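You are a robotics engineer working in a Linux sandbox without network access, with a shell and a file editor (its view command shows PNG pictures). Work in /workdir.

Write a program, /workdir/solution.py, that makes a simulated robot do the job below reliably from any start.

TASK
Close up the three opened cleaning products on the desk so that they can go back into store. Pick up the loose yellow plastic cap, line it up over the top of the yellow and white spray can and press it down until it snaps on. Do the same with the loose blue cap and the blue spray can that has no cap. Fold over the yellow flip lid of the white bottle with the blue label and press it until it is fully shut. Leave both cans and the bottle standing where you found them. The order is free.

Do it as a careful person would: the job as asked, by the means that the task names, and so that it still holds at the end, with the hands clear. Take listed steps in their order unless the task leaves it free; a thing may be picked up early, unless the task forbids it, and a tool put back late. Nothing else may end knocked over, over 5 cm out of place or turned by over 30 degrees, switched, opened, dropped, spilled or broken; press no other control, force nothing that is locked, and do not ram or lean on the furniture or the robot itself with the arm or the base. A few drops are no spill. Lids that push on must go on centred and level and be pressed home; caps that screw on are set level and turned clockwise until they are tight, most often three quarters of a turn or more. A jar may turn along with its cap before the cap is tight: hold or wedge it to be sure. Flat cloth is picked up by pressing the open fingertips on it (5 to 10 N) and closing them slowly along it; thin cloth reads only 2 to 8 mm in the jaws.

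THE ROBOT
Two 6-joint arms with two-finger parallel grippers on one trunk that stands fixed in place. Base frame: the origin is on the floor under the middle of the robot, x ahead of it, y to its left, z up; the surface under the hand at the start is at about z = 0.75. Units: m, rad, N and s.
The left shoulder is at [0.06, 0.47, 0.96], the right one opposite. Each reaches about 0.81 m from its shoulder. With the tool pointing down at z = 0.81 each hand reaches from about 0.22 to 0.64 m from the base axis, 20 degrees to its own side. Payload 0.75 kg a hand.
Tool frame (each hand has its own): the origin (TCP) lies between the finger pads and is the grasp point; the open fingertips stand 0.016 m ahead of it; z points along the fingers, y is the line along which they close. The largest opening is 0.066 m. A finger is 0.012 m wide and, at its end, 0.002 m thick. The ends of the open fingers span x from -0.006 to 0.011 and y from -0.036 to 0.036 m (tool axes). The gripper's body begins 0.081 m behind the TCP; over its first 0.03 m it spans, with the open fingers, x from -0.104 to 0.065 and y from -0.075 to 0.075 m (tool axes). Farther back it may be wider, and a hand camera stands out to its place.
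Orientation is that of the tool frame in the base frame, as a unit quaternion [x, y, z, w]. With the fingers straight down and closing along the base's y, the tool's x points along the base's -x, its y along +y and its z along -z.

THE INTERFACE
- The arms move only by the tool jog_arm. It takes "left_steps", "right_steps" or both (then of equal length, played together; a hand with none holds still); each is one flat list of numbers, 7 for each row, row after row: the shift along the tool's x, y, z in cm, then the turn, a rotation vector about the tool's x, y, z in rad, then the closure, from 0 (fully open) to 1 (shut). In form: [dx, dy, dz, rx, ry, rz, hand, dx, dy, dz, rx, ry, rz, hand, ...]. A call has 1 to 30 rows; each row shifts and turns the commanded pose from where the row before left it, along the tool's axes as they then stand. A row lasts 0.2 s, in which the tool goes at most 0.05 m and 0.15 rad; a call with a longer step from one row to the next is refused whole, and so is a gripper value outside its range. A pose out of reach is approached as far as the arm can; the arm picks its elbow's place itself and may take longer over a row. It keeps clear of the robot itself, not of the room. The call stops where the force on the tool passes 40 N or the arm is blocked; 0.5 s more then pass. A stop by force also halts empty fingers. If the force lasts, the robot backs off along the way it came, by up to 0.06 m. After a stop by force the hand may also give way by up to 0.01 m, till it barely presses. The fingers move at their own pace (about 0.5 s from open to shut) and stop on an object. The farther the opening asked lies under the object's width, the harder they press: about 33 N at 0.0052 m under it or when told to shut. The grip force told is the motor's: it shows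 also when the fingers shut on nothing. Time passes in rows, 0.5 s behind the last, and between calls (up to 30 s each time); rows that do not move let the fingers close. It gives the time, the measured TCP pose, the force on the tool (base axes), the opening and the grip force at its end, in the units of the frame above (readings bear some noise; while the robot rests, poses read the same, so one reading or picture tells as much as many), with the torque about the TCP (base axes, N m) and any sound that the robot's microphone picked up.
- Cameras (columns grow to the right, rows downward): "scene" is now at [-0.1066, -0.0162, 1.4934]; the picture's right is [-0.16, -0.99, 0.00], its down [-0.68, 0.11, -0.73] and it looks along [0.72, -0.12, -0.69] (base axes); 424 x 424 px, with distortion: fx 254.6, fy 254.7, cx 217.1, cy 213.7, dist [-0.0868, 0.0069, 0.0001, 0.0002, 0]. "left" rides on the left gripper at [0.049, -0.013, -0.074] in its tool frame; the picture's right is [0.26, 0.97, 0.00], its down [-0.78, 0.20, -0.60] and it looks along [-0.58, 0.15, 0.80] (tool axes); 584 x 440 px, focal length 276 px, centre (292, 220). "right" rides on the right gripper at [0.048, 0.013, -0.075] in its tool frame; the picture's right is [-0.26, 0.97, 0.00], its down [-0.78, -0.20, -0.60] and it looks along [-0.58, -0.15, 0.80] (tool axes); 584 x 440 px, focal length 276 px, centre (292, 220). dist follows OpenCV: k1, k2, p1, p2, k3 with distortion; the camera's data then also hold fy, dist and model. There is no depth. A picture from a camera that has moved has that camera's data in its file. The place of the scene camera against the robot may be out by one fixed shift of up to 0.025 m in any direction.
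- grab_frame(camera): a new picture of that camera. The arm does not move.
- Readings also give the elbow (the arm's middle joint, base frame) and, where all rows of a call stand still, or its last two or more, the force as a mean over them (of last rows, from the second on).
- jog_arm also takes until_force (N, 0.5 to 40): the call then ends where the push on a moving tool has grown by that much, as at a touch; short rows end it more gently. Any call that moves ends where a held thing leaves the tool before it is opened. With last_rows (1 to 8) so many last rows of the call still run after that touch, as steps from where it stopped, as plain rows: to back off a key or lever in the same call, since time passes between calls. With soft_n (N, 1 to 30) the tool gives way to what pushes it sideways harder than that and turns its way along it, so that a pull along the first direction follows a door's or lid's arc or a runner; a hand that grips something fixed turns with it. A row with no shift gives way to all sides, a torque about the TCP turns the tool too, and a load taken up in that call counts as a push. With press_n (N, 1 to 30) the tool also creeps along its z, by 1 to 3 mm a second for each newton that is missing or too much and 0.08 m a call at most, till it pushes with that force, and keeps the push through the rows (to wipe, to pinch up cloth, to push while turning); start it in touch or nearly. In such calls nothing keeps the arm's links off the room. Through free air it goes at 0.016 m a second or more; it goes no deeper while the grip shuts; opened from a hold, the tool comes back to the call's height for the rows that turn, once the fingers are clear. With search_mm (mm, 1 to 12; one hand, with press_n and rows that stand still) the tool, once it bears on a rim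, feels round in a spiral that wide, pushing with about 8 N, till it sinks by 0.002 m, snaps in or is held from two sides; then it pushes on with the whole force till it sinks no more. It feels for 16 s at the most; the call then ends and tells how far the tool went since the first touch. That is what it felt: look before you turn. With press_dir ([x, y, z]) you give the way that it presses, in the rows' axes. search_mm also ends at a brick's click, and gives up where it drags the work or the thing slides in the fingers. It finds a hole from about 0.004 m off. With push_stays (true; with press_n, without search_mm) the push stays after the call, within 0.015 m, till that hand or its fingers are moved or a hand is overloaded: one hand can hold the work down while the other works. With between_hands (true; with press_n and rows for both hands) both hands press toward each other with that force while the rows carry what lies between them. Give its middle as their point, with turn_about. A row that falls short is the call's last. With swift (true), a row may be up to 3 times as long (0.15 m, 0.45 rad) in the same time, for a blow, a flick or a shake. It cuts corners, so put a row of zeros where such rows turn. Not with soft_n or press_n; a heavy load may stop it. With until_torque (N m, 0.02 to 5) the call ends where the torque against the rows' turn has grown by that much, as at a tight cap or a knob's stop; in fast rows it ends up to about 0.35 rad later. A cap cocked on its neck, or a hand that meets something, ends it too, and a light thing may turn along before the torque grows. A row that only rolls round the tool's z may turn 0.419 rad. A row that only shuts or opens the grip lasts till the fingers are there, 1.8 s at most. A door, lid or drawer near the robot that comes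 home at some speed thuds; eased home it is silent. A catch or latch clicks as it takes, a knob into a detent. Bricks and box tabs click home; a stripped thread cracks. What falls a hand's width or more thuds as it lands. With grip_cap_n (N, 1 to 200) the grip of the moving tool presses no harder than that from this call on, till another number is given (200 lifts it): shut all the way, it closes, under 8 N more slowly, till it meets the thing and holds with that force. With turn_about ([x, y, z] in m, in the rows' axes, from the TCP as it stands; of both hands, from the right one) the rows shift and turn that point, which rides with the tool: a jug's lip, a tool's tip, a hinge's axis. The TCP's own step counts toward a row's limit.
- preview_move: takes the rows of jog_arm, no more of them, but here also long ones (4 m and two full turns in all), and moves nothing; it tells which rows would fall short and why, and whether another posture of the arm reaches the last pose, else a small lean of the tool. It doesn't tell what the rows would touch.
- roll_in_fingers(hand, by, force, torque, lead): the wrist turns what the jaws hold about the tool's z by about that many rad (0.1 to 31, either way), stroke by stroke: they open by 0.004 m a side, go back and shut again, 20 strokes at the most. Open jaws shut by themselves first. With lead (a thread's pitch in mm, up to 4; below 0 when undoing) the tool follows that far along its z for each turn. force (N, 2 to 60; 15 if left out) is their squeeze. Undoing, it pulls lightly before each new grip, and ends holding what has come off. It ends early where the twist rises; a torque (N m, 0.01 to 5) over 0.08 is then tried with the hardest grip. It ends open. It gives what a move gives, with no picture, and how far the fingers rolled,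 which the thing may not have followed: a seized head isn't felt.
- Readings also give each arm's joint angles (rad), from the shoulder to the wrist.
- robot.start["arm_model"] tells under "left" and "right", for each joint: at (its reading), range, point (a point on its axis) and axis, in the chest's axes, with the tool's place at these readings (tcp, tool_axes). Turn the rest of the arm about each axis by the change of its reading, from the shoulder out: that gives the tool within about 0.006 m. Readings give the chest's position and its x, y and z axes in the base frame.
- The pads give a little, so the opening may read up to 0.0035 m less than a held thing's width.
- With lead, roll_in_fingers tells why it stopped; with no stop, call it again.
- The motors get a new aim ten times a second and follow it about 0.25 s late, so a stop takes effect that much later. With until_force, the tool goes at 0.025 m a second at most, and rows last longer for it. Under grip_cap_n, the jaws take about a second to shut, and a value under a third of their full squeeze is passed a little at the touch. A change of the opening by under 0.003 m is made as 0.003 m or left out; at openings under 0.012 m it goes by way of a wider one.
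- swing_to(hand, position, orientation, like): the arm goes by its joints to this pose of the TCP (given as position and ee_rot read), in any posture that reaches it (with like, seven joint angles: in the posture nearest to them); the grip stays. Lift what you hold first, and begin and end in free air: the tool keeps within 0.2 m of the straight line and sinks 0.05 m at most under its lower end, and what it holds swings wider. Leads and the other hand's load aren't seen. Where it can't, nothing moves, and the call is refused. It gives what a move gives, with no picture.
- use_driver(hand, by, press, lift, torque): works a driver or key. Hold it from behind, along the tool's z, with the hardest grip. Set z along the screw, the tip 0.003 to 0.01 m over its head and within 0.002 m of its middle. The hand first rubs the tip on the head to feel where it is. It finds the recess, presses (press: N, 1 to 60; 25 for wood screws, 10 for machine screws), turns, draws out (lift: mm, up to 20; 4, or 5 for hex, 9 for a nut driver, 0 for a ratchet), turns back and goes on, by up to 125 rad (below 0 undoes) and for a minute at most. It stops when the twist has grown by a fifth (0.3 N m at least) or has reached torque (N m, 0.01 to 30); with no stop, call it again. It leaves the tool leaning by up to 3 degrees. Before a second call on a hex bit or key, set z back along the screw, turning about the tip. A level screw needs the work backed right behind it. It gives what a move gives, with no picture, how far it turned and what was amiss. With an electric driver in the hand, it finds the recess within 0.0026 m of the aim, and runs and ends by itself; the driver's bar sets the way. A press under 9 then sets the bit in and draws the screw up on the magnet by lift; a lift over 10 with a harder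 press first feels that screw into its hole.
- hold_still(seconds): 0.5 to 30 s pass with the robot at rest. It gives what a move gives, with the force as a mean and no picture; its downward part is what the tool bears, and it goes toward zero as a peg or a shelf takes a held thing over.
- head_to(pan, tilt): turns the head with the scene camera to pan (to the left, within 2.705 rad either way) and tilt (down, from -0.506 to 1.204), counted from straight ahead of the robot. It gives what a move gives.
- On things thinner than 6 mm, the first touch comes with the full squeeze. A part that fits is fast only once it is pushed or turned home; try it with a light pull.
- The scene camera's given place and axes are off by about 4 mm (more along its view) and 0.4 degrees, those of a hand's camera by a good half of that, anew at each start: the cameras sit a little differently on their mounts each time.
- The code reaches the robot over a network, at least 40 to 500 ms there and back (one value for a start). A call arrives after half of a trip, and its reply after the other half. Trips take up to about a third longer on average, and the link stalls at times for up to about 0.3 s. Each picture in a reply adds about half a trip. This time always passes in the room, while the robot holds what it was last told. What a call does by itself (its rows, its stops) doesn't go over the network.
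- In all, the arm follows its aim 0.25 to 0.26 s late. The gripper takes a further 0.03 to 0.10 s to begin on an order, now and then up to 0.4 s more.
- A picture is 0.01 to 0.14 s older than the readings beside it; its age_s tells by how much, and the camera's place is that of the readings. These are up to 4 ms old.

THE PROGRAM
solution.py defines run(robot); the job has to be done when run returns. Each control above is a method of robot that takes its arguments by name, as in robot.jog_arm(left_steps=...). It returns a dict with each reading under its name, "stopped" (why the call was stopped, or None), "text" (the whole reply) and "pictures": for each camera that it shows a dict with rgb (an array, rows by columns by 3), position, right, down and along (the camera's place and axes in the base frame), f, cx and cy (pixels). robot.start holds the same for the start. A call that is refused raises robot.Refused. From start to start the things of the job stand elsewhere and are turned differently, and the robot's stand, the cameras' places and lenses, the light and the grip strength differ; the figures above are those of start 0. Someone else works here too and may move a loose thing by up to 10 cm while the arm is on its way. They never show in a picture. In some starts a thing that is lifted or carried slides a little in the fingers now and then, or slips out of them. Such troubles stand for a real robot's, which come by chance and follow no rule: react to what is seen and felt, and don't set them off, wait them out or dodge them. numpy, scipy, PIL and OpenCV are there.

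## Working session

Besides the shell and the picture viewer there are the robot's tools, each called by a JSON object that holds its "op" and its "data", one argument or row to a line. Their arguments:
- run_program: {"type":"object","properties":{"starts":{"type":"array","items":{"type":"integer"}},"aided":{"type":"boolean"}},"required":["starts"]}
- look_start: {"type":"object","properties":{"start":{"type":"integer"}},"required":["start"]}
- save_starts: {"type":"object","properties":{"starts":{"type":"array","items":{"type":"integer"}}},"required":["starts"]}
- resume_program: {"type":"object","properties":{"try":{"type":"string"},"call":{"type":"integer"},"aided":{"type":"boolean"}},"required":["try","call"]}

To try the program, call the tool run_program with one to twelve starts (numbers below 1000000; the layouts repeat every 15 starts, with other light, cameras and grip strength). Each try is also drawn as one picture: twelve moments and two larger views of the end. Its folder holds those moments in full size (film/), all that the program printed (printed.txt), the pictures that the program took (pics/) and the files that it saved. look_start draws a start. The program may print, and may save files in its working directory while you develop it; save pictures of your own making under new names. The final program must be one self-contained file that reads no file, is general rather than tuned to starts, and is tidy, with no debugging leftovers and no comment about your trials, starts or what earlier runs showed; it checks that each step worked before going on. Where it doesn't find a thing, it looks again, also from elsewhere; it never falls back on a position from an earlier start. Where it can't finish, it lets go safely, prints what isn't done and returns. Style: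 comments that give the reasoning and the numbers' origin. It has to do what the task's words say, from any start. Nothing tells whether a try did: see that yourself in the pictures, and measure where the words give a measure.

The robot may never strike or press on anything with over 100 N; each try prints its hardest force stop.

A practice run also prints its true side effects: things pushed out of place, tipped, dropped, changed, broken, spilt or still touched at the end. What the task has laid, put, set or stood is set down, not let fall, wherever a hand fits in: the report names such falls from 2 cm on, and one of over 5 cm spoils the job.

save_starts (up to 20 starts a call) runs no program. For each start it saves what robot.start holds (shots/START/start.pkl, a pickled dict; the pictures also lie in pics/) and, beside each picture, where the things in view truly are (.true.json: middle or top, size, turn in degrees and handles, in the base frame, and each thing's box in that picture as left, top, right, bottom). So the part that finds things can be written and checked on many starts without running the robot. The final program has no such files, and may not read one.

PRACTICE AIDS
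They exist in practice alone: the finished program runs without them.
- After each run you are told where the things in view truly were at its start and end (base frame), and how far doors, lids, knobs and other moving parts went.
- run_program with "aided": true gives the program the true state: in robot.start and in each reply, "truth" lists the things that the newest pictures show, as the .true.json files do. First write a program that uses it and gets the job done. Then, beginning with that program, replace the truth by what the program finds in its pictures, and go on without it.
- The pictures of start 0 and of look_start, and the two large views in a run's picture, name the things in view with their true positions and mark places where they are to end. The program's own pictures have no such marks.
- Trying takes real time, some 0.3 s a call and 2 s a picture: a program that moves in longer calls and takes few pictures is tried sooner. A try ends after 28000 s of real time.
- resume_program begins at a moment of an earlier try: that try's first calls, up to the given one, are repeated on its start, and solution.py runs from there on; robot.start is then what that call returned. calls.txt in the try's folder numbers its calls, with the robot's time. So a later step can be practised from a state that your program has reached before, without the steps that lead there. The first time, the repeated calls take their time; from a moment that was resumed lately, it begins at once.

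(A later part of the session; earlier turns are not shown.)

View /workdir/v/all.png

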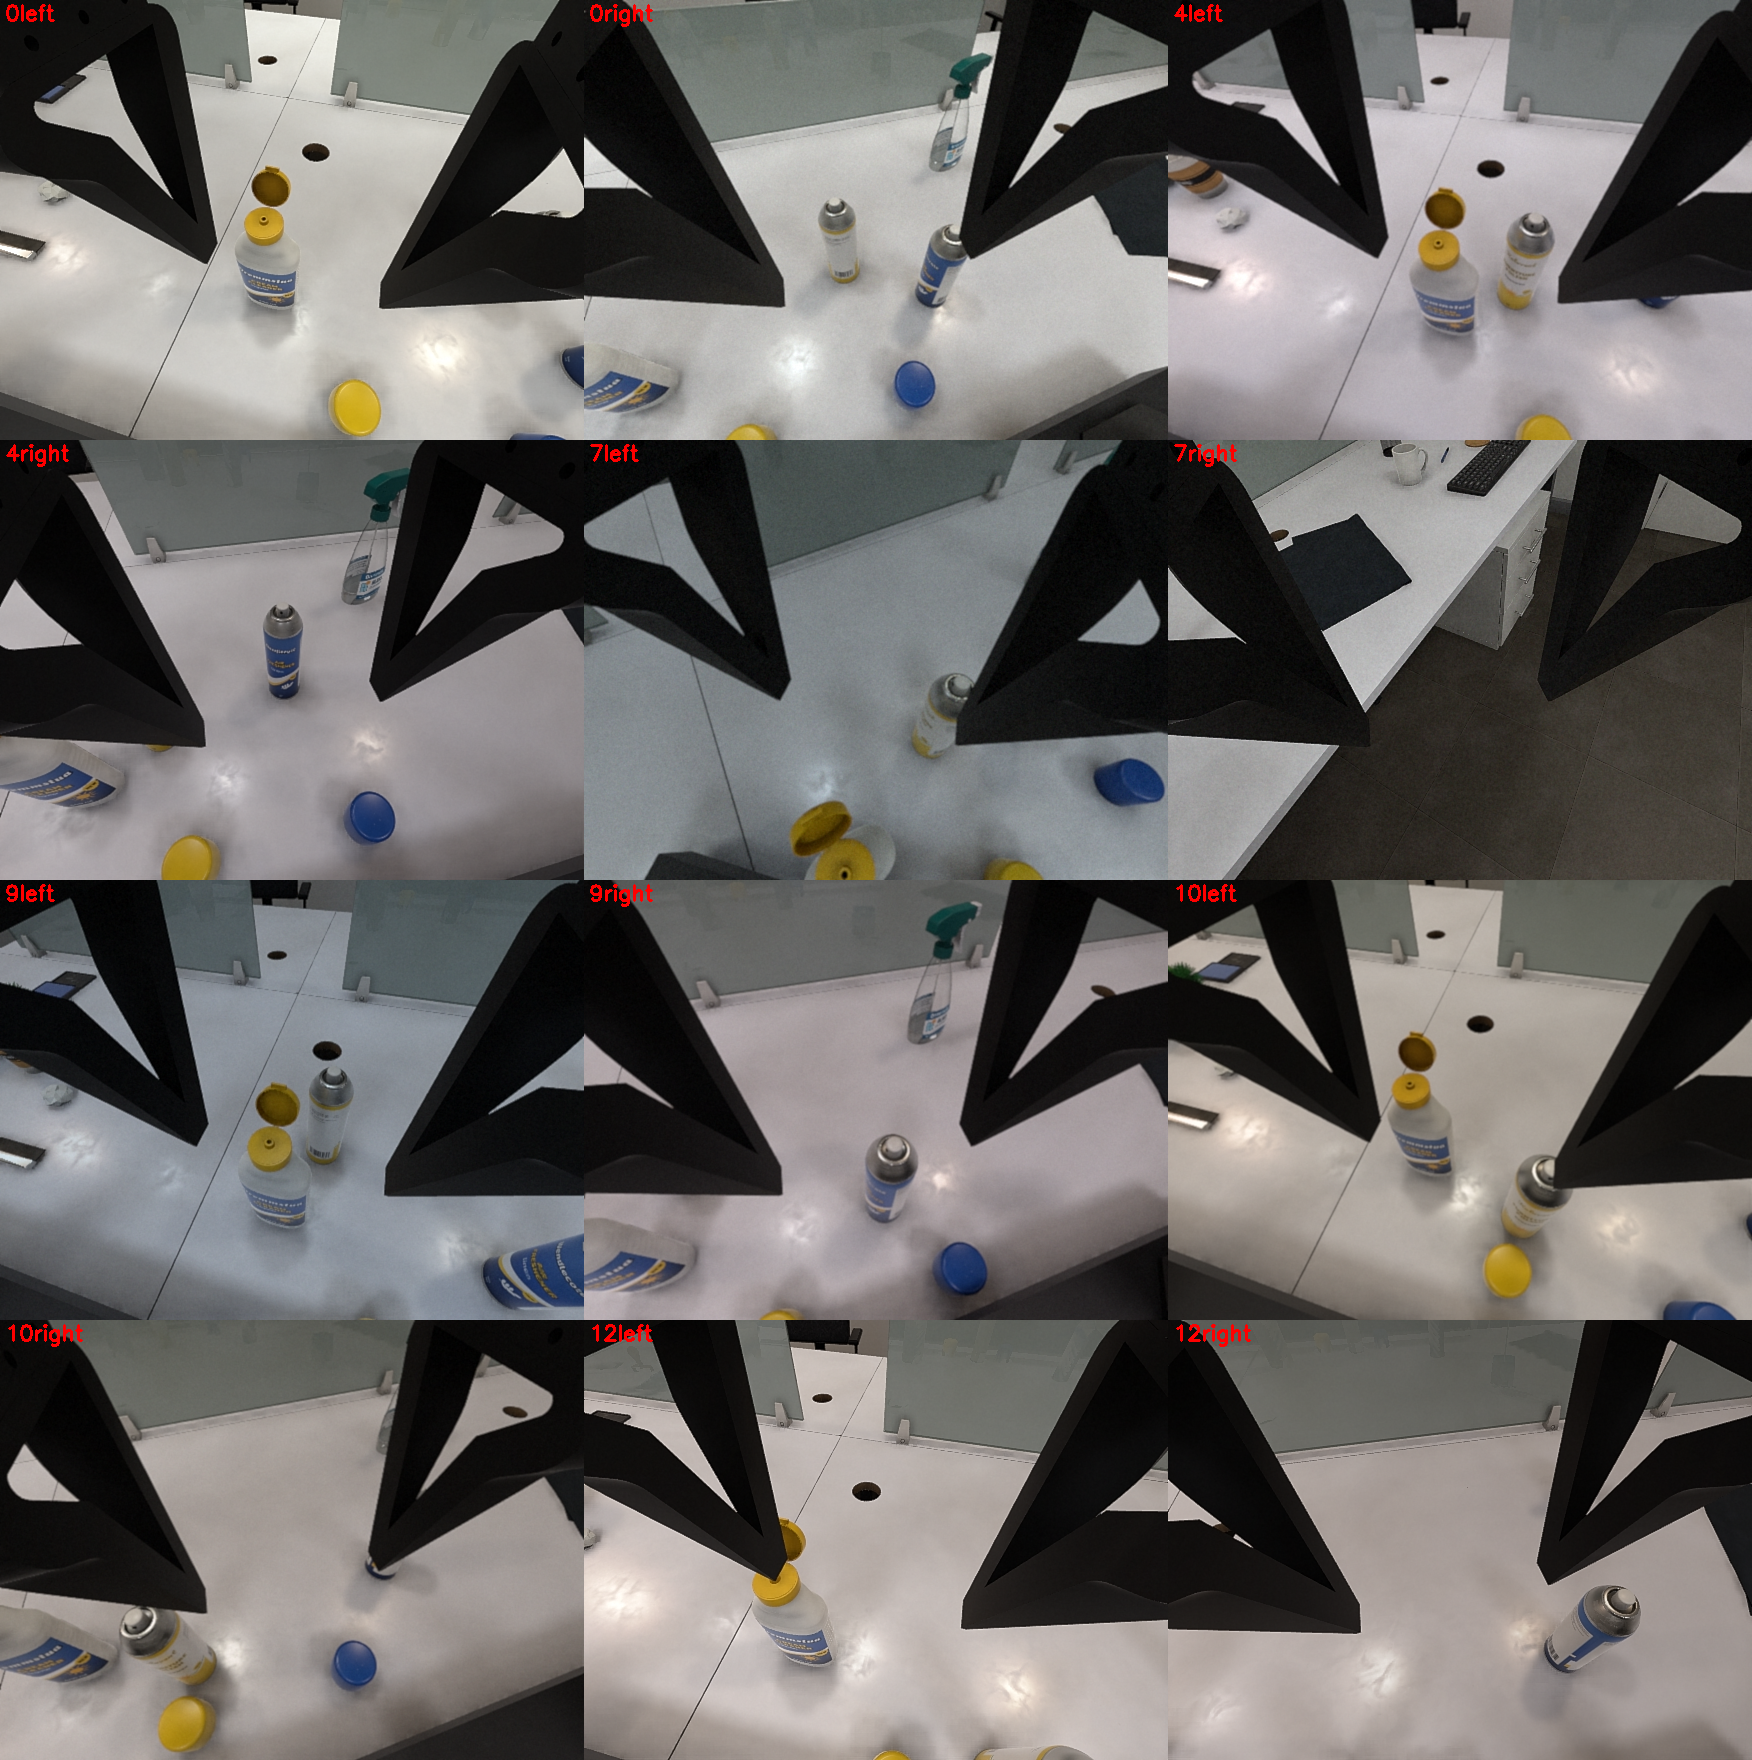

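```bash
cd /workdir; cat > solution.py <<'E'
import numpy as np, pickle, time, os
from scipy.spatial.transform import Rotation as Rot
def run(robot):
    log=[]
    print(os.getcwd(), [a for a in dir(robot) if not a.startswith('_')])
    r=robot.start
    print(r.keys()); print(r.get('truth'))
    def show(tag,r):
        log.append((tag,r))
        print(tag, r['time'], r['right_position'], r['right_ee_rot'], r['right_force'], r['stopped'], list(r['pictures'].keys()))
    r=robot.jog_arm(right_steps=[0]*7); show('zero',r); print(r['text']); print(r.keys())
    for i in range(3):
        r=robot.jog_arm(right_steps=[0]*7); show('zero',r)
    for i in range(5):
        r=robot.jog_arm(right_steps=[0.1,0,0,0,0,0,0]); show('x1mm',r)
    for i in range(8):
        r=robot.jog_arm(right_steps=[-0.1,0,0,0,0,0,0]); show('-x1mm',r)
    for i in range(3):
        r=robot.jog_arm(right_steps=[0,0,2,0,0,0,0]*3); show('z6',r)
    for i in range(5):
        r=robot.jog_arm(right_steps=[0,0.1,0,0,0,0,0]); show('y1mm',r)
    for i in range(8):
        r=robot.jog_arm(right_steps=[0,-0.1,0,0,0,0,0]); show('-y1mm',r)
    for i in range(5):
        r=robot.jog_arm(right_steps=[0,0,-0.1,0,0,0,0]); show('-z1mm',r)
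    r=robot.hold_still(seconds=2); show('hold',r)
    r=robot.preview_move(right_steps=[0,0,10,0,0,0,0, -60,0,0,0,0,0,0]); print(r)
    r=robot.grab_frame(camera='right'); print(r['text'], r.keys())
    pickle.dump(log,open('log.pkl','wb'))
E
```

```text
(no output)
```

{"op": "run_program", "data": {
  "starts": [0],
  "aided": true
}}

```text
start 0: the program ran to its end; ended at 33 s after 41 calls; force stops 0; side effects: none; picture: runs/002_start0/film.png
truly, at the start (base frame, m): furniture polish can middle [0.49, -0.238, 0.847], turned 135.0 degrees; air freshener can middle [0.395, -0.373, 0.847], turned 170.0 degrees; cream cleaner flip lid middle [0.421, 0.08, 0.974], turned to 110.0 degrees (shut 0.0, open 150.0); cream cleaner middle [0.39, 0.08, 0.853], turned -90.0 degrees; lid middle [0.27, -0.06, 0.776], turned -90.0 degrees; lid middle [0.27, -0.28, 0.776], turned -90.0 degrees
truly, at the end (base frame, m): furniture polish can middle [0.49, -0.238, 0.847], turned 135.0 degrees; air freshener can middle [0.395, -0.373, 0.847], turned 170.0 degrees; cream cleaner flip lid middle [0.421, 0.08, 0.974], turned to 110.0 degrees (shut 0.0, open 150.0); lid middle [0.27, -0.28, 0.776], turned -90.0 degrees; lid middle [0.27, -0.06, 0.776], turned -90.0 degrees; cream cleaner middle [0.39, 0.08, 0.853], turned -90.0 degrees
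truly, parts that move: cream cleaner flip lid turns from 0 (shut) to 150 (open) degrees: 110 at the start, 110 to 110 on the way, 110 at the end
1.7, 0.8] None []
-y1mm 22.8 [0.2753, -0.223, 0.9724] [-0.002, 1.0, -0.003, -0.003] [-2.6, -1.6, 0.8] None []
-y1mm 23.5 [0.2756, -0.2233, 0.9724] [-0.002, 1.0, -0.003, -0.003] [-0.8, 1.2, 2.8] None []
-y1mm 24.3 [0.2766, -0.224, 0.9724] [-0.001, 1.0, -0.003, -0.003] [1.2, 4.4, 3.8] None []
-y1mm 25.0 [0.2767, -0.2242, 0.9723] [-0.001, 1.0, -0.003, -0.003] [4.2, 6.2, 4.8] None []
-y1mm 25.8 [0.2765, -0.2256, 0.971] [-0.001, 1.0, -0.003, -0.004] [5.0, 8.2, 4.5] None []
-y1mm 26.6 [0.2766, -0.2272, 0.97] [-0.001, 1.0, -0.004, -0.004] [6.1, 9.5, 5.1] None []
-z1mm 27.3 [0.2767, -0.2275, 0.9699] [-0.001, 1.0, -0.004, -0.004] [5.6, 7.0, 1.5] None []
-z1mm 28.1 [0.2768, -0.2276, 0.9699] [-0.001, 1.0, -0.004, -0.005] [5.0, 5.8, -1.3] None []
-z1mm 28.9 [0.2766, -0.228, 0.9698] [-0.001, 1.0, -0.005, -0.005] [0.7, 1.1, -4.5] None []
-z1mm 29.6 [0.2763, -0.2283, 0.97] [-0.001, 1.0, -0.006, -0.006] [1.5, 2.9, -4.3] None []
-z1mm 30.4 [0.2761, -0.2289, 0.9701] [-0.001, 1.0, -0.008, -0.007] [-1.5, 0.8, -7.3] None []
hold 33.1 [0.2763, -0.2288, 0.9709] [-0.001, 1.0, -0.007, -0.007] [-1.1, 0.8, -6.0] None []
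{'stopped': None, 'text': 'right hand would fall short: row 2 (row 2: joint 2 at its end (1 is at the shoulder); short by 0.275 m and 0.0 rad; no clear posture reaches the last pose from here)', 'right hand would fall short': 'row 2 (row 2: joint 2 at its end (1 is at the shoulder); short by 0.275 m and 0.0 rad; no clear posture reaches the last pose from here)', 'truth': [{'name': 'furniture polish can', 'centre': [0.49, -0.238, 0.847], 'size': [0.057, 0.057, 0.195], 'yaw': 135.0, 'tilt': 0, 'foot_top_z': [0.75, 0.945]}, {'name': 'air freshener can', 'centre': [0.395, -0.373, 0.847], 'size': [0.057, 0.057, 0.195], 'yaw': 170.0, 'tilt': 0, 'foot_top_z': [0.75, 0.945]}, {'name': 'cream cleaner flip lid', 'centre': [0.421, 0.08, 0.974], 'handles': [[0.425, 0.08, 0.996]], 'moves': 'turns', 'axis': [0.0, 1.0, 0.0], 'pivot': [0.41, 0.08, 0.957], 'now': 110.0, 'shut_open': [0.0, 150.0]}, {'name': 'lid', 'centre': [0.27, -0.28, 0.776], 'size': [0.057, 0.057, 0.052], 'yaw': -90.0, 'tilt': 0, 'foot_top_z': [0.75, 0.802]}, {'name': 'lid', 'centre': [0.27, -0.06, 0.776], 'size': [0.057, 0.057, 0.052], 'yaw': -90.0, 'tilt': 0, 'foot_top_z': [0.75, 0.802]}, {'name': 'cream cleaner', 'centre': [0.39, 0.08, 0.853], 'size': [0.08, 0.046, 0.205], 'yaw': -90.0, 'tilt': 0, 'foot_top_z': [0.75, 0.955]}], 'pictures': {}}
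taken dict_keys(['stopped', 'text', 'taken', 'truth', 'pictures'])
```

```bash
cd /workdir; ls runs/002_start0 runs/002_start0/*/; cut -c1-900 runs/002_start0/printed.txt; head -5 runs/002_start0/calls.txt
```

```text
runs/002_start0:
calls.txt
film
film.png
log.pkl
pics
printed.txt
solution.py

runs/002_start0/film/:
00_0s.png
01_5s.png
02_5s.png
03_11s.png
04_17s.png
05_17s.png
06_22s.png
07_22s.png
08_27s.png
09_33s.png
10_33s.png
11_33s.png

runs/002_start0/pics/:
000_left.json
000_left.png
000_right.json
000_right.png
000_scene.json
000_scene.png
047_right.json
047_right.png
/workdir/runs/002_start0 ['Refused', 'start']
dict_keys(['stopped', 'text', 'time', 'left_position', 'left_ee_rot', 'left_force', 'left_torque', 'left_grip_width', 'left_grip_force', 'left_joint angles', 'left_elbow', 'right_position', 'right_ee_rot', 'right_force', 'right_torque', 'right_grip_width', 'right_grip_force', 'right_joint angles', 'right_elbow', 'chest position', 'chest axes', 'head pan, tilt', 'truth', 'pictures', 'arm_model'])
[{'name': 'furniture polish can', 'centre': [0.49, -0.238, 0.847], 'size': [0.057, 0.057, 0.195], 'yaw': 135.0, 'tilt': 0, 'foot_top_z': [0.75, 0.945]}, {'name': 'air freshener can', 'centre': [0.395, -0.373, 0.847], 'size': [0.057, 0.057, 0.195], 'yaw': 170.0, 'tilt': 0, 'foot_top_z': [0.75, 0.945]}, {'name': 'cream cleaner flip lid', 'centre': [0.421, 0.08, 0.974], 'handles': [[0.425, 0.08, 0.996]], 'moves': 'turns', 'axis': [0.0, 1.0, 0.0], 'pivot': [0.41, 0.08, 0.957], 'now': 110.0, 'shut_open': [0.0, 150.0]}, {'name': 'cream cleaner', 'centre': [0.39, 0.08, 0.853], 'size': [0.08, 0.046, 0.205], 'yaw': -90.0, 'tilt': 0, 'foot_top_z': [0.75, 0.955]}, {'name': 'lid', 'centre': [0.27, -0.06, 0.776], 'size': [0.057, 0.057, 0.052], 'yaw': -90.0, 'tilt': 0, 'foot_top_z':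 [0.75, 0.802]}, {'name': 'lid', 'centre': [0.27, -0.28, 0.776], 'size': [0.057, 0.057, 0.052], 'yaw': -90.0, 'tilt': 0, 
zero 0.8 [0.2742, -0.224, 1.1514] [-0.002, 1.0, -0.003, -0.003] [2.5, 3.6, 5.2] None []
time: 0.8
left_position: [0.2895, 0.0291, 1.1007]
left_ee_rot: [0.0, 1.0, 0.007, -0.002]
left_force: [-0.8, 2.5, -1.0]
left_mean force: [-0.86, 1.73, -1.34]
left_torque: [-0.08, 0.01, -0.04]
left_grip_width: 0.066
left_grip_force: 0.0
left_joint angles: [1.091, 0.721, 0.0, 0.311, -0.002, 2.126, 1.091]
left_elbow: [0.172, 0.255, 1.1459]
right_position: [0.2742, -0.224, 1.1514]
right_ee_rot: [-0.002, 1.0, -0.003, -0.003]
right_force: [2.5, 3.6, 5.2]
right_mean force: [2.08, 2.46, 3.56]
right_torque: [-0.32, 0.11, -0.03]
right_grip_width: 0.066
right_grip_force: 0.2
right_joint angles: [0.853, -0.059, 0.0, 1.333, 0.0, 1.878, 0.85]
right_elbow: [0.0868, -0.4388, 1.2628]
right joints allow a turn about the tool's z of: [2.094, -3.84]
chest position: [-0.0001, 0.0, 0.96]
chest axes: [[1.0, 0.0, 0.0], [0.0, 1.0, 0.0], [0.0, 0.0, 1.0]]
head pan, tilt: [-0.161, 0.757]
dict_keys(['stopped', 'text', 'time', 'left_position', 'left_ee_rot', 'left_force', 'left_mean force', 'left_torque', 'left_grip_width', 'left_grip_force', 'left_joint angles', 'left_elbow', 'right_position', 'right_ee_rot', 'right_force', 'right_mean force', 'right_torque', 'right_grip_width', 'right_grip_force', 'right_joint angles', 'right_elbow', "right joints allow a turn about the tool's z of", 'chest position', 'chest axes', 'head pan, tilt', 'truth', 'pictures'])
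zero 1.5 [0.2742, -0.224, 1.1513] [-0.002, 1.0, -0.003, -0.003] [2.7, 3.0, 5.1] None []
zero 2.3 [0.2741, -0.224, 1.1513] [-0.002, 1.0, -0.003, -0.003] [1.8, 1.8, 3.5] None []
zero 3.0 [0.2741, -0.224, 1.1512] [-0.002, 1.0, -0.003, -0.003] [2.9, 3.0, 3.9] None []
x1mm 3.8 [0.2741, -0.224, 1.1511] [-0.002, 1.0, -0.003, -0.003] [5.7, 7.3, 8.6] None []
x1mm 4.6 [0.2741, -0.224, 1.1511] [-0.002, 1.0, -0.003, -0.003] [2.2, 1.2, 1.8] None []
x1mm 5.3 [0.2735, -0.224, 1.1499] [-0.002, 1.0, -0.005, -0.004] [8.5, 7.3, 11.0] None []
x1mm 6.1 [0.2727, -0.2235, 1.1498] [-0.002, 1.0, -0.005, -0.004] [4.6, 1.9, 3.2] None []
x1mm 6.8 [0.2722, -0.2232, 1.1498] [-0.002, 1.0, -0.005, -0.004] [6.6, 7.0, 7.4] None []
-x1mm 7.6 [0.2722, -0.2232, 1.1497] [-0.002, 1.0, -0.005, -0.004] [5.3, 5.5, 5.3] None []
-x1mm 8.4 [0.272, -0.223, 1.1497] [-0.002, 1.0, -0.005, -0.004] [2.2, 4.9, 2.9] None []
-x1mm 9.1 [0.2722, -0.2232, 1.1497] [-0.002, 1.0, -0.005, -0.004] [1.5, 2.3, 0.0] None []
-x1mm 9.9 [0.2723, -0.2233, 1.1498] [-0.001, 1.0, -0.005, -0.004] [-1.9, -2.3, -3.6] None []
-x1mm 10.7 [0.2731, -0.2238, 1.1499] [-0.001, 1.0, -0.005, -0.004] [-5.0, -2.9, -6.8] None []
-x1mm 11.5 [0.2735, -0.2239, 1.1504] [-0.001, 1.0, -0.004, -0.004] [-4.4, -4.6, -7.1] None []
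-x1mm 12.3 [0.2748, -0.2248, 1.1504] [-0.001, 1.0, -0.004, -0.003] [-7.0, -7.3, -10.2] None []
-x1mm 13.1 [0.2757, -0.2253, 1.1508] [-0.001, 1.0, -0.003, -0.003] [-8.4, -8.0, -11.1] None []
z6 14.2 [0.2779, -0.2228, 1.0869] [-0.001, 1.0, -0.009, -0.008] [9.0, 11.8, 7.0] None []
z6 15.4 [0.2772, -0.2238, 1.0306] [-0.001, 1.0, -0.006, -0.006] [8.5, 9.1, 5.8] None []
z6 16.6 [0.276, -0.2249, 0.9777] [-0.001, 1.0, 0.002, 0.002] [1.7, -0.1, 6.4] None []
y1mm 17.3 [0.276, -0.225, 0.9766] [-0.001, 1.0, 0.002, 0.001] [0.4, 0.7, 7.1] None []
y1mm 18.1 [0.2761, -0.2246, 0.9753] [-0.001, 1.0, 0.001, 0.0] [0.1, -2.1, 5.0] None []
y1mm 18.8 [0.2756, -0.2244, 0.9748] [-0.002, 1.0, 0.0, 0.0] [-3.7, -5.0, 0.4] None []
y1mm 19.6 [0.2756, -0.224, 0.9736] [-0.002, 1.0, -0.002, -0.002] [-5.3, -7.3, -1.1] None []
y1mm 20.4 [0.2751, -0.2234, 0.9723] [-0.002, 1.0, -0.003, -0.003] [-6.1, -8.8, -1.2] None []
-y1mm 21.1 [0.2751, -0.2232, 0.9723] [-0.002, 1.0, -0.003, -0.003] [-5.0, -6.3, -2.5] None []
-y1mm 21.9 [0.2752, -0.2231, 0.9724] [-0.002, 1.0, -0.003, -0.003] [-2.0, -1.7, 0.8] None []
-y1mm 22.8 [0.2753, -0.223, 0.9724] [-0.002, 1.0, -0.003, -0.003] [-2.6, -1.6, 0.8] None []
-y1mm 23.5 [0.2756, -0.2233, 0.9724] [-0.002, 1.0, -0.003, -0.003] [-0.8, 1.2, 2.8] None []
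-y1mm 24.3 [0.2766, -0.224, 0.9724] [-0.001, 1.0, -0.003, -0.003] [1.2, 4.4, 3.8] None []
-y1mm 25.0 [0.2767, -0.2242, 0.9723] [-0.001, 1.0, -0.003, -0.003] [4.2, 6.2, 4.8] None []
-y1mm 25.8 [0.2765, -0.2256, 0.971] [-0.001, 1.0, -0.003, -0.004] [5.0, 8.2, 4.5] None []
-y1mm 26.6 [0.2766, -0.2272, 0.97] [-0.001, 1.0, -0.004, -0.004] [6.1, 9.5, 5.1] None []
-z1mm 27.3 [0.2767, -0.2275, 0.9699] [-0.001, 1.0, -0.004, -0.004] [5.6, 7.0, 1.5] None []
-z1mm 28.1 [0.2768, -0.2276, 0.9699] [-0.001, 1.0, -0.004, -0.005] [5.0, 5.8, -1.3] None []
-z1mm 28.9 [0.2766, -0.228, 0.9698] [-0.001, 1.0, -0.005, -0.005] [0.7, 1.1, -4.5] None []
-z1mm 29.6 [0.2763, -0.2283, 0.97] [-0.001, 1.0, -0.006, -0.006] [1.5, 2.9, -4.3] None []
-z1mm 30.4 [0.2761, -0.2289, 0.9701] [-0.001, 1.0, -0.008, -0.007] [-1.5, 0.8, -7.3] None []
hold 33.1 [0.2763, -0.2288, 0.9709] [-0.001, 1.0, -0.007, -0.007] [-1.1, 0.8, -6.0] None []
{'stopped': None, 'text': 'right hand would fall short: row 2 (row 2: joint 2 at its end (1 is at the shoulder); short by 0.275 m and 0.0 rad; no clear posture reaches the last pose from here)', 'right hand would fall short': 'row 2 (row 2: joint 2 at its end (1 is at the shoulder); short by 0.275 m and 0.0 rad; no clear posture reaches the last pose from here)', 'truth': [{'name': 'furniture polish can', 'centre': [0.49, -0.238, 0.847], 'size': [0.057, 0.057, 0.195], 'yaw': 135.0, 'tilt': 0, 'foot_top_z': [0.75, 0.945]}, {'name': 'air freshener can', 'centre': [0.395, -0.373, 0.847], 'size': [0.057, 0.057, 0.195], 'yaw': 170.0, 'tilt': 0, 'foot_top_z': [0.75, 0.945]}, {'name': 'cream cleaner flip lid', 'centre': [0.421, 0.08, 0.974], 'handles': [[0.425, 0.08, 0.996]], 'moves': 'turns', 'axis': [0.0, 1.0, 0.0], 'pivot': [0.41, 0.08, 0.957], 'now': 110.0, 'shut_open': [0.0, 150.0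]}, {'nam
taken dict_keys(['stopped', 'text', 'taken', 'truth', 'pictures'])
1 0.8 s jog_arm
2 1.5 s jog_arm
3 2.3 s jog_arm
4 3.0 s jog_arm
5 3.8 s jog_arm
```

View /workdir/runs/002_start0/film.png

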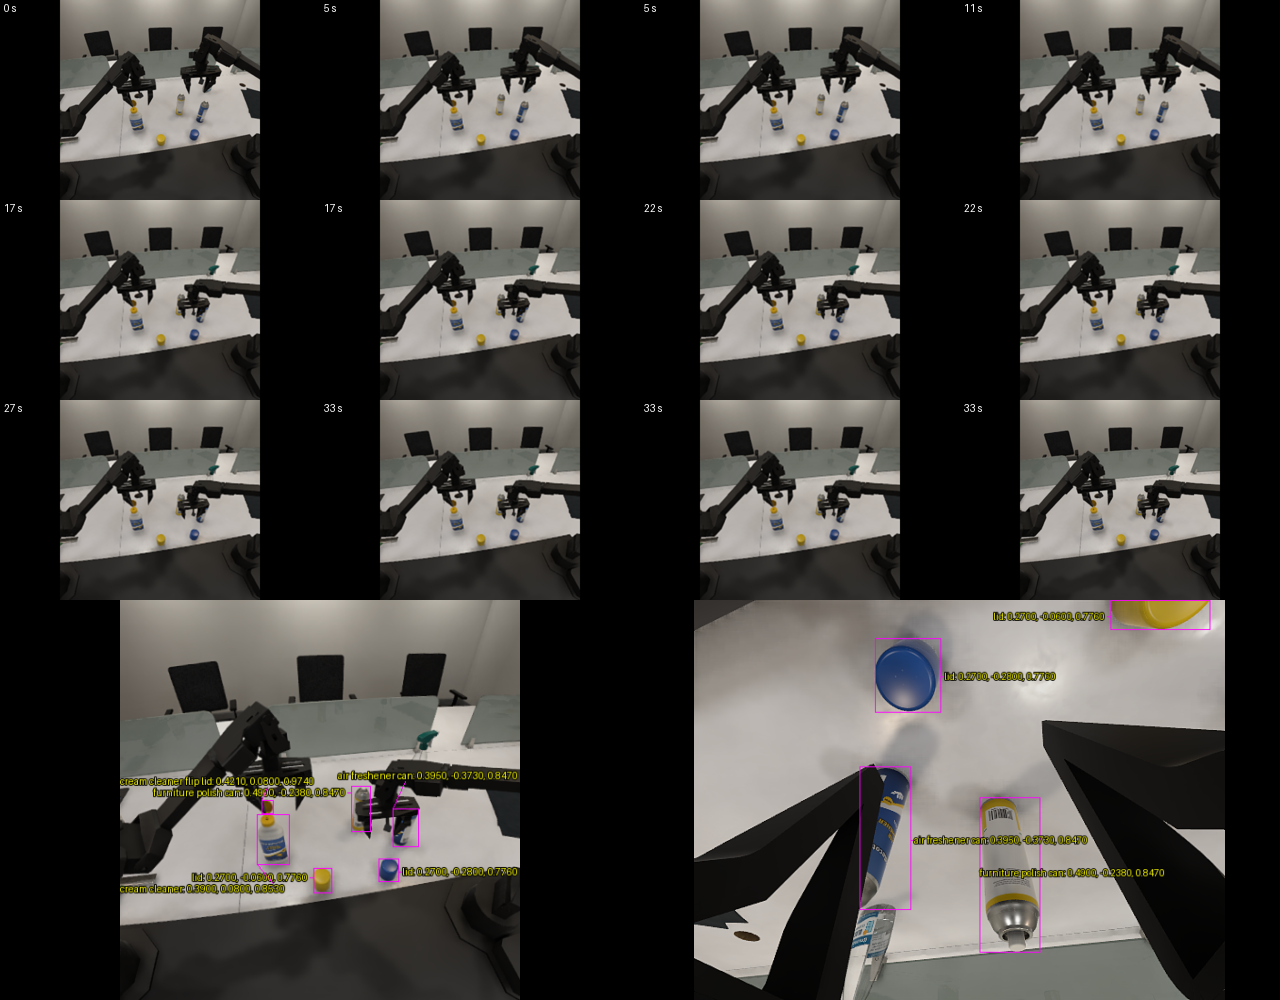

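```bash
cd /workdir; mkdir -p dev; cat > dev/lib0.py <<'E'
import numpy as np, pickle
from scipy.spatial.transform import Rotation as Rot
DOWN=np.diag([-1.,1,-1])
def pose_R(yaw,pitch=0.):
    "fingers down, camera looking towards yaw; pitch swings fingers forward"
    return Rot.from_euler('z',yaw).as_matrix()@Rot.from_euler('y',-pitch).as_matrix()@DOWN
class Bot:
    def __init__(s,robot):
        s.robot=robot; s.r=robot.start; s.log=[]; s.shots=[]
        s.cmd={h:list(s.pose(h)) for h in ('left','right')}
        s.grip={h:0. if s.r[h+'_grip_width']>0.064 else 1. for h in ('left','right')}
        s.truth=robot.start.get('truth')
    def pose(s,h):
        return np.array(s.r[h+'_position']),Rot.from_quat(s.r[h+'_ee_rot']).as_matrix()
    def take(s,r,tag=''):
        if 'time' in r: s.r=r
        if r.get('truth'): s.truth=r['truth']
        s.log.append((tag,{k:v for k,v in r.items() if k!='pictures'},{h:(s.cmd[h][0].copy(),s.cmd[h][1].copy()) for h in s.cmd}))
        if r.get('stopped'): print('STOP',tag,r['stopped'])
        return r
    def rows(s,h,p,R,step=0.03,turn=0.1,grip=None):
        p0,R0=s.cmd[h]; rv=Rot.from_matrix(R0.T@R).as_rotvec()
        n=max(1,int(np.ceil(max(np.linalg.norm(p-p0)/step,np.linalg.norm(rv)/turn))))
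        out=[];Rc=R0
        for i in range(n):
            out.append(list(100*Rc.T@(p-p0)/n)+list(rv/n)+[s.grip[h] if grip is None else grip])
            Rc=Rc@Rot.from_rotvec(rv/n).as_matrix()
        return out
    def go(s,h,p,R=None,step=0.03,turn=0.1,**kw):
        p=np.array(p,float); R=s.cmd[h][1] if R is None else R
        rows=s.rows(h,p,R,step,turn)
        s.cmd[h]=[p,R]
        for i in range(0,len(rows),30):
            r=s.take(s.robot.jog_arm(**{h+'_steps':[float(x) for row in rows[i:i+30] for x in row]},**kw),'go '+h)
            if r['stopped']:
                s.cmd[h]=list(s.pose(h)); break
        return r
    def settle(s,h,p,R,tol=0.0007,n=5):
        for i in range(n):
            pm,Rm=s.pose(h); e=np.array(p)-pm; er=Rot.from_matrix(R@Rm.T).as_rotvec()
            if np.linalg.norm(e)<tol and np.linalg.norm(er)<0.01: break
            if np.linalg.norm(e)>0.03: print('far',e); break
            s.go(h,s.cmd[h][0]+e,Rot.from_rotvec(er).as_matrix()@s.cmd[h][1])
    def hand(s,h,g,n=2,**kw):
        s.grip[h]=g
        return s.take(s.robot.jog_arm(**{h+'_steps':[0,0,0,0,0,0,g]*n},**kw),'grip '+h)
    def shot(s,cam,tag=''):
        r=s.robot.grab_frame(camera=cam); pic=r['pictures'][cam]
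        if r.get('truth'): s.truth=r['truth']
        s.shots.append(dict(tag=tag,cam=cam,pic=pic,r={k:v for k,v in s.r.items() if k!='pictures'},truth=r.get('truth')))
        return pic
    def show(s,h,tag=''):
        p,R=s.pose(h); print(tag,'t',s.r['time'],'p',p,'err mm',np.round(1000*(p-s.cmd[h][0]),1),'deg',np.round(np.degrees(Rot.from_matrix(R@s.cmd[h][1].T).as_rotvec()),1),'F',s.r[h+'_force'],'w',s.r[h+'_grip_width'],s.r[h+'_grip_force'],'q',s.r[h+'_joint angles'],[ (k,v) for k,v in s.r.items() if 'sound' in k or 'hear' in k])
    def save(s):
        pickle.dump(dict(log=s.log,shots=s.shots,start=s.robot.start),open('log.pkl','wb'))
E
cat > solution.py <<'E'
import sys; sys.path.insert(0,'/workdir/dev')
from lib0 import *
def run(robot):
    b=Bot(robot)
    try:
        h='right'
        can=np.array([0.49,-0.238,0.93]); yaw=0.25
        d=np.array([np.cos(yaw),np.sin(yaw),0])
        for pitch,back,z in [(0,0.1,1.05),(0,0.07,1.0),(0,0.0,1.0),(30,0.0,1.0),(30,0.05,0.99),(30,0.08,0.95),(53,0.07,0.97),(53,0.05,0.93),(53,0.09,0.90)]:
            p=can-d*back;p[2]=z
            R=pose_R(yaw,np.radians(pitch))
            b.go(h,p,R); b.show(h,f'{pitch} {back} {z}'); b.shot(h,f'{pitch} {back} {z}')
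        b.go(h,[0.35,-0.3,1.1],pose_R(0.3,0.3))
        b.go(h,[0.3,-0.5,1.1],pose_R(0,0))
        h='left'
        can=np.array([0.39,0.08,0.93])
        for yaw,pitch,back,z in [(0,0,0.1,1.07),(0,0,0.05,1.04),(-0.8,0,0.05,1.04),(-1.57,0,0.05,1.04),(-1.57,30,0.05,1.04),(-1.57,53,0.07,1.0),(-1.57,53,0.06,0.96),(-1.57,53,0.12,0.92),(-0.8,53,0.12,0.96),(-0.3,53,0.1,0.96)]:
            d=np.array([np.cos(yaw),np.sin(yaw),0])
            p=can-d*back;p[2]=z
            R=pose_R(yaw,np.radians(pitch))
            b.go(h,p,R); b.show(h,f'{pitch} {back} {z}'); b.shot(h,f'{yaw} {pitch} {back} {z}')
            if pitch==53 and z==0.96: b.shot('scene')
        b.take(robot.head_to(pan=0,tilt=1.2)); b.shot('scene')
    finally:
        b.save()
E
cat > dev/sheet.py <<'E'
import sys,pickle,cv2,numpy as np,glob
def sheet(ims,cols,out):
    H=max(i.shape[0] for i in ims);W=max(i.shape[1] for i in ims)
    rows=(len(ims)+cols-1)//cols
    S=np.zeros((rows*H,cols*W,3),np.uint8)
    for k,i in enumerate(ims): S[k//cols*H:k//cols*H+i.shape[0],k%cols*W:k%cols*W+i.shape[1]]=i
    cv2.imwrite(out,S)
if __name__=='__main__':
    run=glob.glob(f'/workdir/runs/{sys.argv[1]}*')[0]
    L=pickle.load(open(run+'/log.pkl','rb'))
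    idx=eval(sys.argv[2]) if len(sys.argv)>2 else range(len(L['shots']))
    sc=float(sys.argv[3]) if len(sys.argv)>3 else 1
    cols=int(sys.argv[4]) if len(sys.argv)>4 else 3
    ims=[]
    for k in idx:
        s=L['shots'][k]; im=s['pic']['rgb'][:,:,::-1]
        if s['cam']!='scene': im=im[::-1,::-1]
        im=cv2.resize(np.ascontiguousarray(im),None,fx=sc,fy=sc,interpolation=cv2.INTER_AREA if sc<1 else cv2.INTER_CUBIC)
        cv2.putText(im,f"{k} {s['tag']}",(5,18),0,0.55,(0,0,255),2); ims.append(im)
    sheet(ims,cols,'/workdir/v/s.png')
E
```

```text
(no output)
```

{"op": "run_program", "data": {
  "starts": [0],
  "aided": true
}}

```text
start 0: the program ran to its end; ended at 34 s after 45 calls; force stops 0; side effects: none; picture: runs/003_start0/film.png
truly, at the start (base frame, m): furniture polish can middle [0.49, -0.238, 0.847], turned 135.0 degrees; air freshener can middle [0.395, -0.373, 0.847], turned 170.0 degrees; cream cleaner flip lid middle [0.421, 0.08, 0.974], turned to 110.0 degrees (shut 0.0, open 150.0); cream cleaner middle [0.39, 0.08, 0.853], turned -90.0 degrees; lid middle [0.27, -0.06, 0.776], turned -90.0 degrees; lid middle [0.27, -0.28, 0.776], turned -90.0 degrees
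truly, at the end (base frame, m): furniture polish can middle [0.49, -0.238, 0.847], turned 135.0 degrees; air freshener can middle [0.395, -0.373, 0.847], turned 170.0 degrees; cream cleaner flip lid middle [0.421, 0.08, 0.974], turned to 110.0 degrees (shut 0.0, open 150.0); cream cleaner middle [0.39, 0.08, 0.853], turned -90.0 degrees; lid middle [0.27, -0.06, 0.776], turned -90.0 degrees; lid middle [0.27, -0.28, 0.776], turned -90.0 degrees; spray head middle [0.715, -0.574, 0.884], turned -71.0 degrees
truly, parts that move: cream cleaner flip lid turns from 0 (shut) to 150 (open) degrees: 110 at the start, 110 to 110 on the way, 110 at the end; spray trigger turns from 0 (shut) to 19 (open) degrees: -0 at the start, -0 to -0 on the way, -0 at the end
93, 0.037, 0.0, 1.878, -0.237, 0.77, 0.476] []
30 0.08 0.95 t 8.1 p [ 0.4157 -0.2575  0.9455] err mm [ 3.2  0.3 -4.5] deg [-0.5  1.1 -0.3] F [12.4, 7.8, 0.6] w 0.066 0.1 q [0.627, -0.005, 0.0, 2.059, -0.307, 0.639, 0.583] []
53 0.07 0.97 t 9.7 p [ 0.4247 -0.2557  0.9644] err mm [ 2.5 -0.4 -5.6] deg [-0.3  1.  -0.6] F [10.5, 8.5, -1.3] w 0.066 0.0 q [0.696, -0.087, 0.0, 2.286, -1.337, 0.365, 1.611] []
53 0.05 0.93 t 10.8 p [ 0.4409 -0.2501  0.9352] err mm [-0.7  0.3  5.2] deg [ 0.5 -0.1 -0.1] F [-4.0, -0.4, 3.1] w 0.066 0.0 q [0.674, 0.03, 0.0, 2.286, -1.738, 0.337, 2.018] []
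53 0.09 0.9 t 11.8 p [ 0.4054 -0.2589  0.9031] err mm [2.6 1.4 3.1] deg [ 0.5  0.2 -0.1] F [5.6, 1.9, 2.9] w 0.066 0.1 q [0.73, 0.031, 0.0, 2.435, -2.025, 0.417, 2.372] []
0 0.1 1.07 t 17.3 p [0.2892 0.0775 1.063 ] err mm [-0.8 -2.5 -7. ] deg [ 0.9  0.5 -0.1] F [10.8, -19.4, 7.0] w 0.066 0.0 q [1.042, 0.36, 0.0, 1.066, 0.0, 1.733, 1.04] []
0 0.05 1.04 t 18.3 p [0.3352 0.0831 1.0446] err mm [-4.8  3.1  4.6] deg [-0.1  0.   0. ] F [-11.9, 15.1, -8.0] w 0.066 0.0 q [0.951, 0.419, 0.0, 1.037, 0.002, 1.684, 0.949] []
0 0.05 1.04 t 20.6 p [0.3548 0.1143 1.0305] err mm [-0.4 -1.6 -9.5] deg [0.8 0.8 0.1] F [14.9, -19.3, 6.2] w 0.066 0.1 q [0.878, 0.379, 0.0, 1.145, 0.002, 1.637, 0.079] []
0 0.05 1.04 t 22.9 p [0.3873 0.1322 1.0437] err mm [-2.7  2.2  3.7] deg [-0.5 -0.   0.1] F [-13.5, 13.1, -7.6] w 0.066 0.1 q [0.799, 0.396, 0.0, 1.073, 0.005, 1.665, -0.77] []
30 0.05 1.04 t 24.7 p [0.3919 0.1296 1.032 ] err mm [ 1.9 -0.4 -8. ] deg [ 0.7  1.1 -0. ] F [14.5, -10.7, 3.5] w 0.066 0.1 q [0.627, 0.194, 0.0, 1.501, 0.452, 1.183, -1.054] []
53 0.07 1.0 t 26.4 p [0.3903 0.1492 0.9965] err mm [ 0.4 -0.8 -3.5] deg [ 0.   0.5 -0.3] F [11.8, -5.9, 0.5] w 0.066 0.0 q [0.452, 0.136, 0.0, 1.892, 1.075, 0.962, -1.707] []
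53 0.06 0.96 t 27.4 p [0.3908 0.1414 0.9681] err mm [0.8 1.4 8.1] deg [-0.7 -0.6 -0. ] F [2.5, 0.6, 5.6] w 0.066 0.1 q [0.469, 0.188, 0.0, 1.936, 1.164, 0.895, -1.834] []
53 0.12 0.92 t 28.8 p [0.3904 0.1981 0.9287] err mm [ 0.5 -1.9  8.7] deg [-0.7 -0.9 -0.2] F [2.4, -2.4, 5.5] w 0.066 0.1 q [0.325, 0.204, 0.0, 2.073, 1.22, 0.946, -2.07] []
53 0.12 0.96 t 31.1 p [0.3168 0.1703 0.954 ] err mm [10.4  4.2 -6. ] deg [-0.   0.6 -5.1] F [11.1, -8.0, -2.7] w 0.066 0.0 q [0.84, -0.182, 0.0, 2.44, 2.224, 0.058, -2.248] []
53 0.1 0.96 t 32.2 p [0.3165 0.1704 0.9533] err mm [22.  60.8 -6.7] deg [ -0.2   0.8 -33.4] F [11.2, -5.9, -3.1] w 0.066 0.1 q [0.843, -0.182, 0.0, 2.442, 2.288, 0.051, -2.304] []
```

```bash
cd /workdir; python3 dev/sheet.py 003 "[0,1,2,3,4,5,6,7,8,10,12,13,14,15,20]"; python3 -c "
import pickle
L=pickle.load(open('runs/003_start0/log.pkl','rb'))
for t,r,c in L['log'][-4:]: print(t,r['text'][:300].replace('\n',' | '), [k for k in r if k not in L['start']])
print(len(L['shots']))"
```

```text
go left time: 28.8 | left_position: [0.3904, 0.1981, 0.9287] | left_ee_rot: [0.634, 0.628, -0.315, 0.324] | left_force: [2.4, -2.4, 5.5] | left_torque: [0.21, -0.17, 0.11] | left_grip_width: 0.066 | left_grip_force: 0.1 | left_joint angles: [0.325, 0.204, 0.0, 2.073, 1.22, 0.946, -2.07] | left_elbow: [0.173, 0.432, 1.2421] ["left joints allow a turn about the tool's z of"]
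go left time: 31.1 | left_position: [0.3168, 0.1703, 0.954] | left_ee_rot: [0.384, 0.81, -0.194, 0.399] | left_force: [11.1, -8.0, -2.7] | left_torque: [-0.19, -0.05, -0.16] | left_grip_width: 0.066 | left_grip_force: 0.0 | left_joint angles: [0.84, -0.182, 0.0, 2.44, 2.224, 0.058, -2.248] | left_elbow: [0.063, 0.467, 1.26 ['left hand out of reach, approached as far as the arm can', "left joints allow a turn about the tool's z of"]
go left time: 32.2 | left_position: [0.3165, 0.1704, 0.9533] | left_ee_rot: [0.381, 0.812, -0.193, 0.398] | left_force: [11.2, -5.9, -3.1] | left_torque: [-0.22, -0.02, -0.19] | left_grip_width: 0.066 | left_grip_force: 0.1 | left_joint angles: [0.843, -0.182, 0.0, 2.442, 2.288, 0.051, -2.304] | left_elbow: [0.063, 0.467,  ['left hand out of reach, approached as far as the arm can', "left joints allow a turn about the tool's z of"]
 time: 33.8 | left_position: [0.3161, 0.1706, 0.9531] | left_ee_rot: [0.379, 0.813, -0.193, 0.397] | left_force: [9.0, -5.4, -3.6] | left_torque: [-0.19, -0.06, -0.21] | left_grip_width: 0.066 | left_grip_force: 0.1 | left_joint angles: [0.845, -0.182, 0.0, 2.442, 2.299, 0.047, -2.309] | left_elbow: [0.063, 0.467, 1 []
23
```

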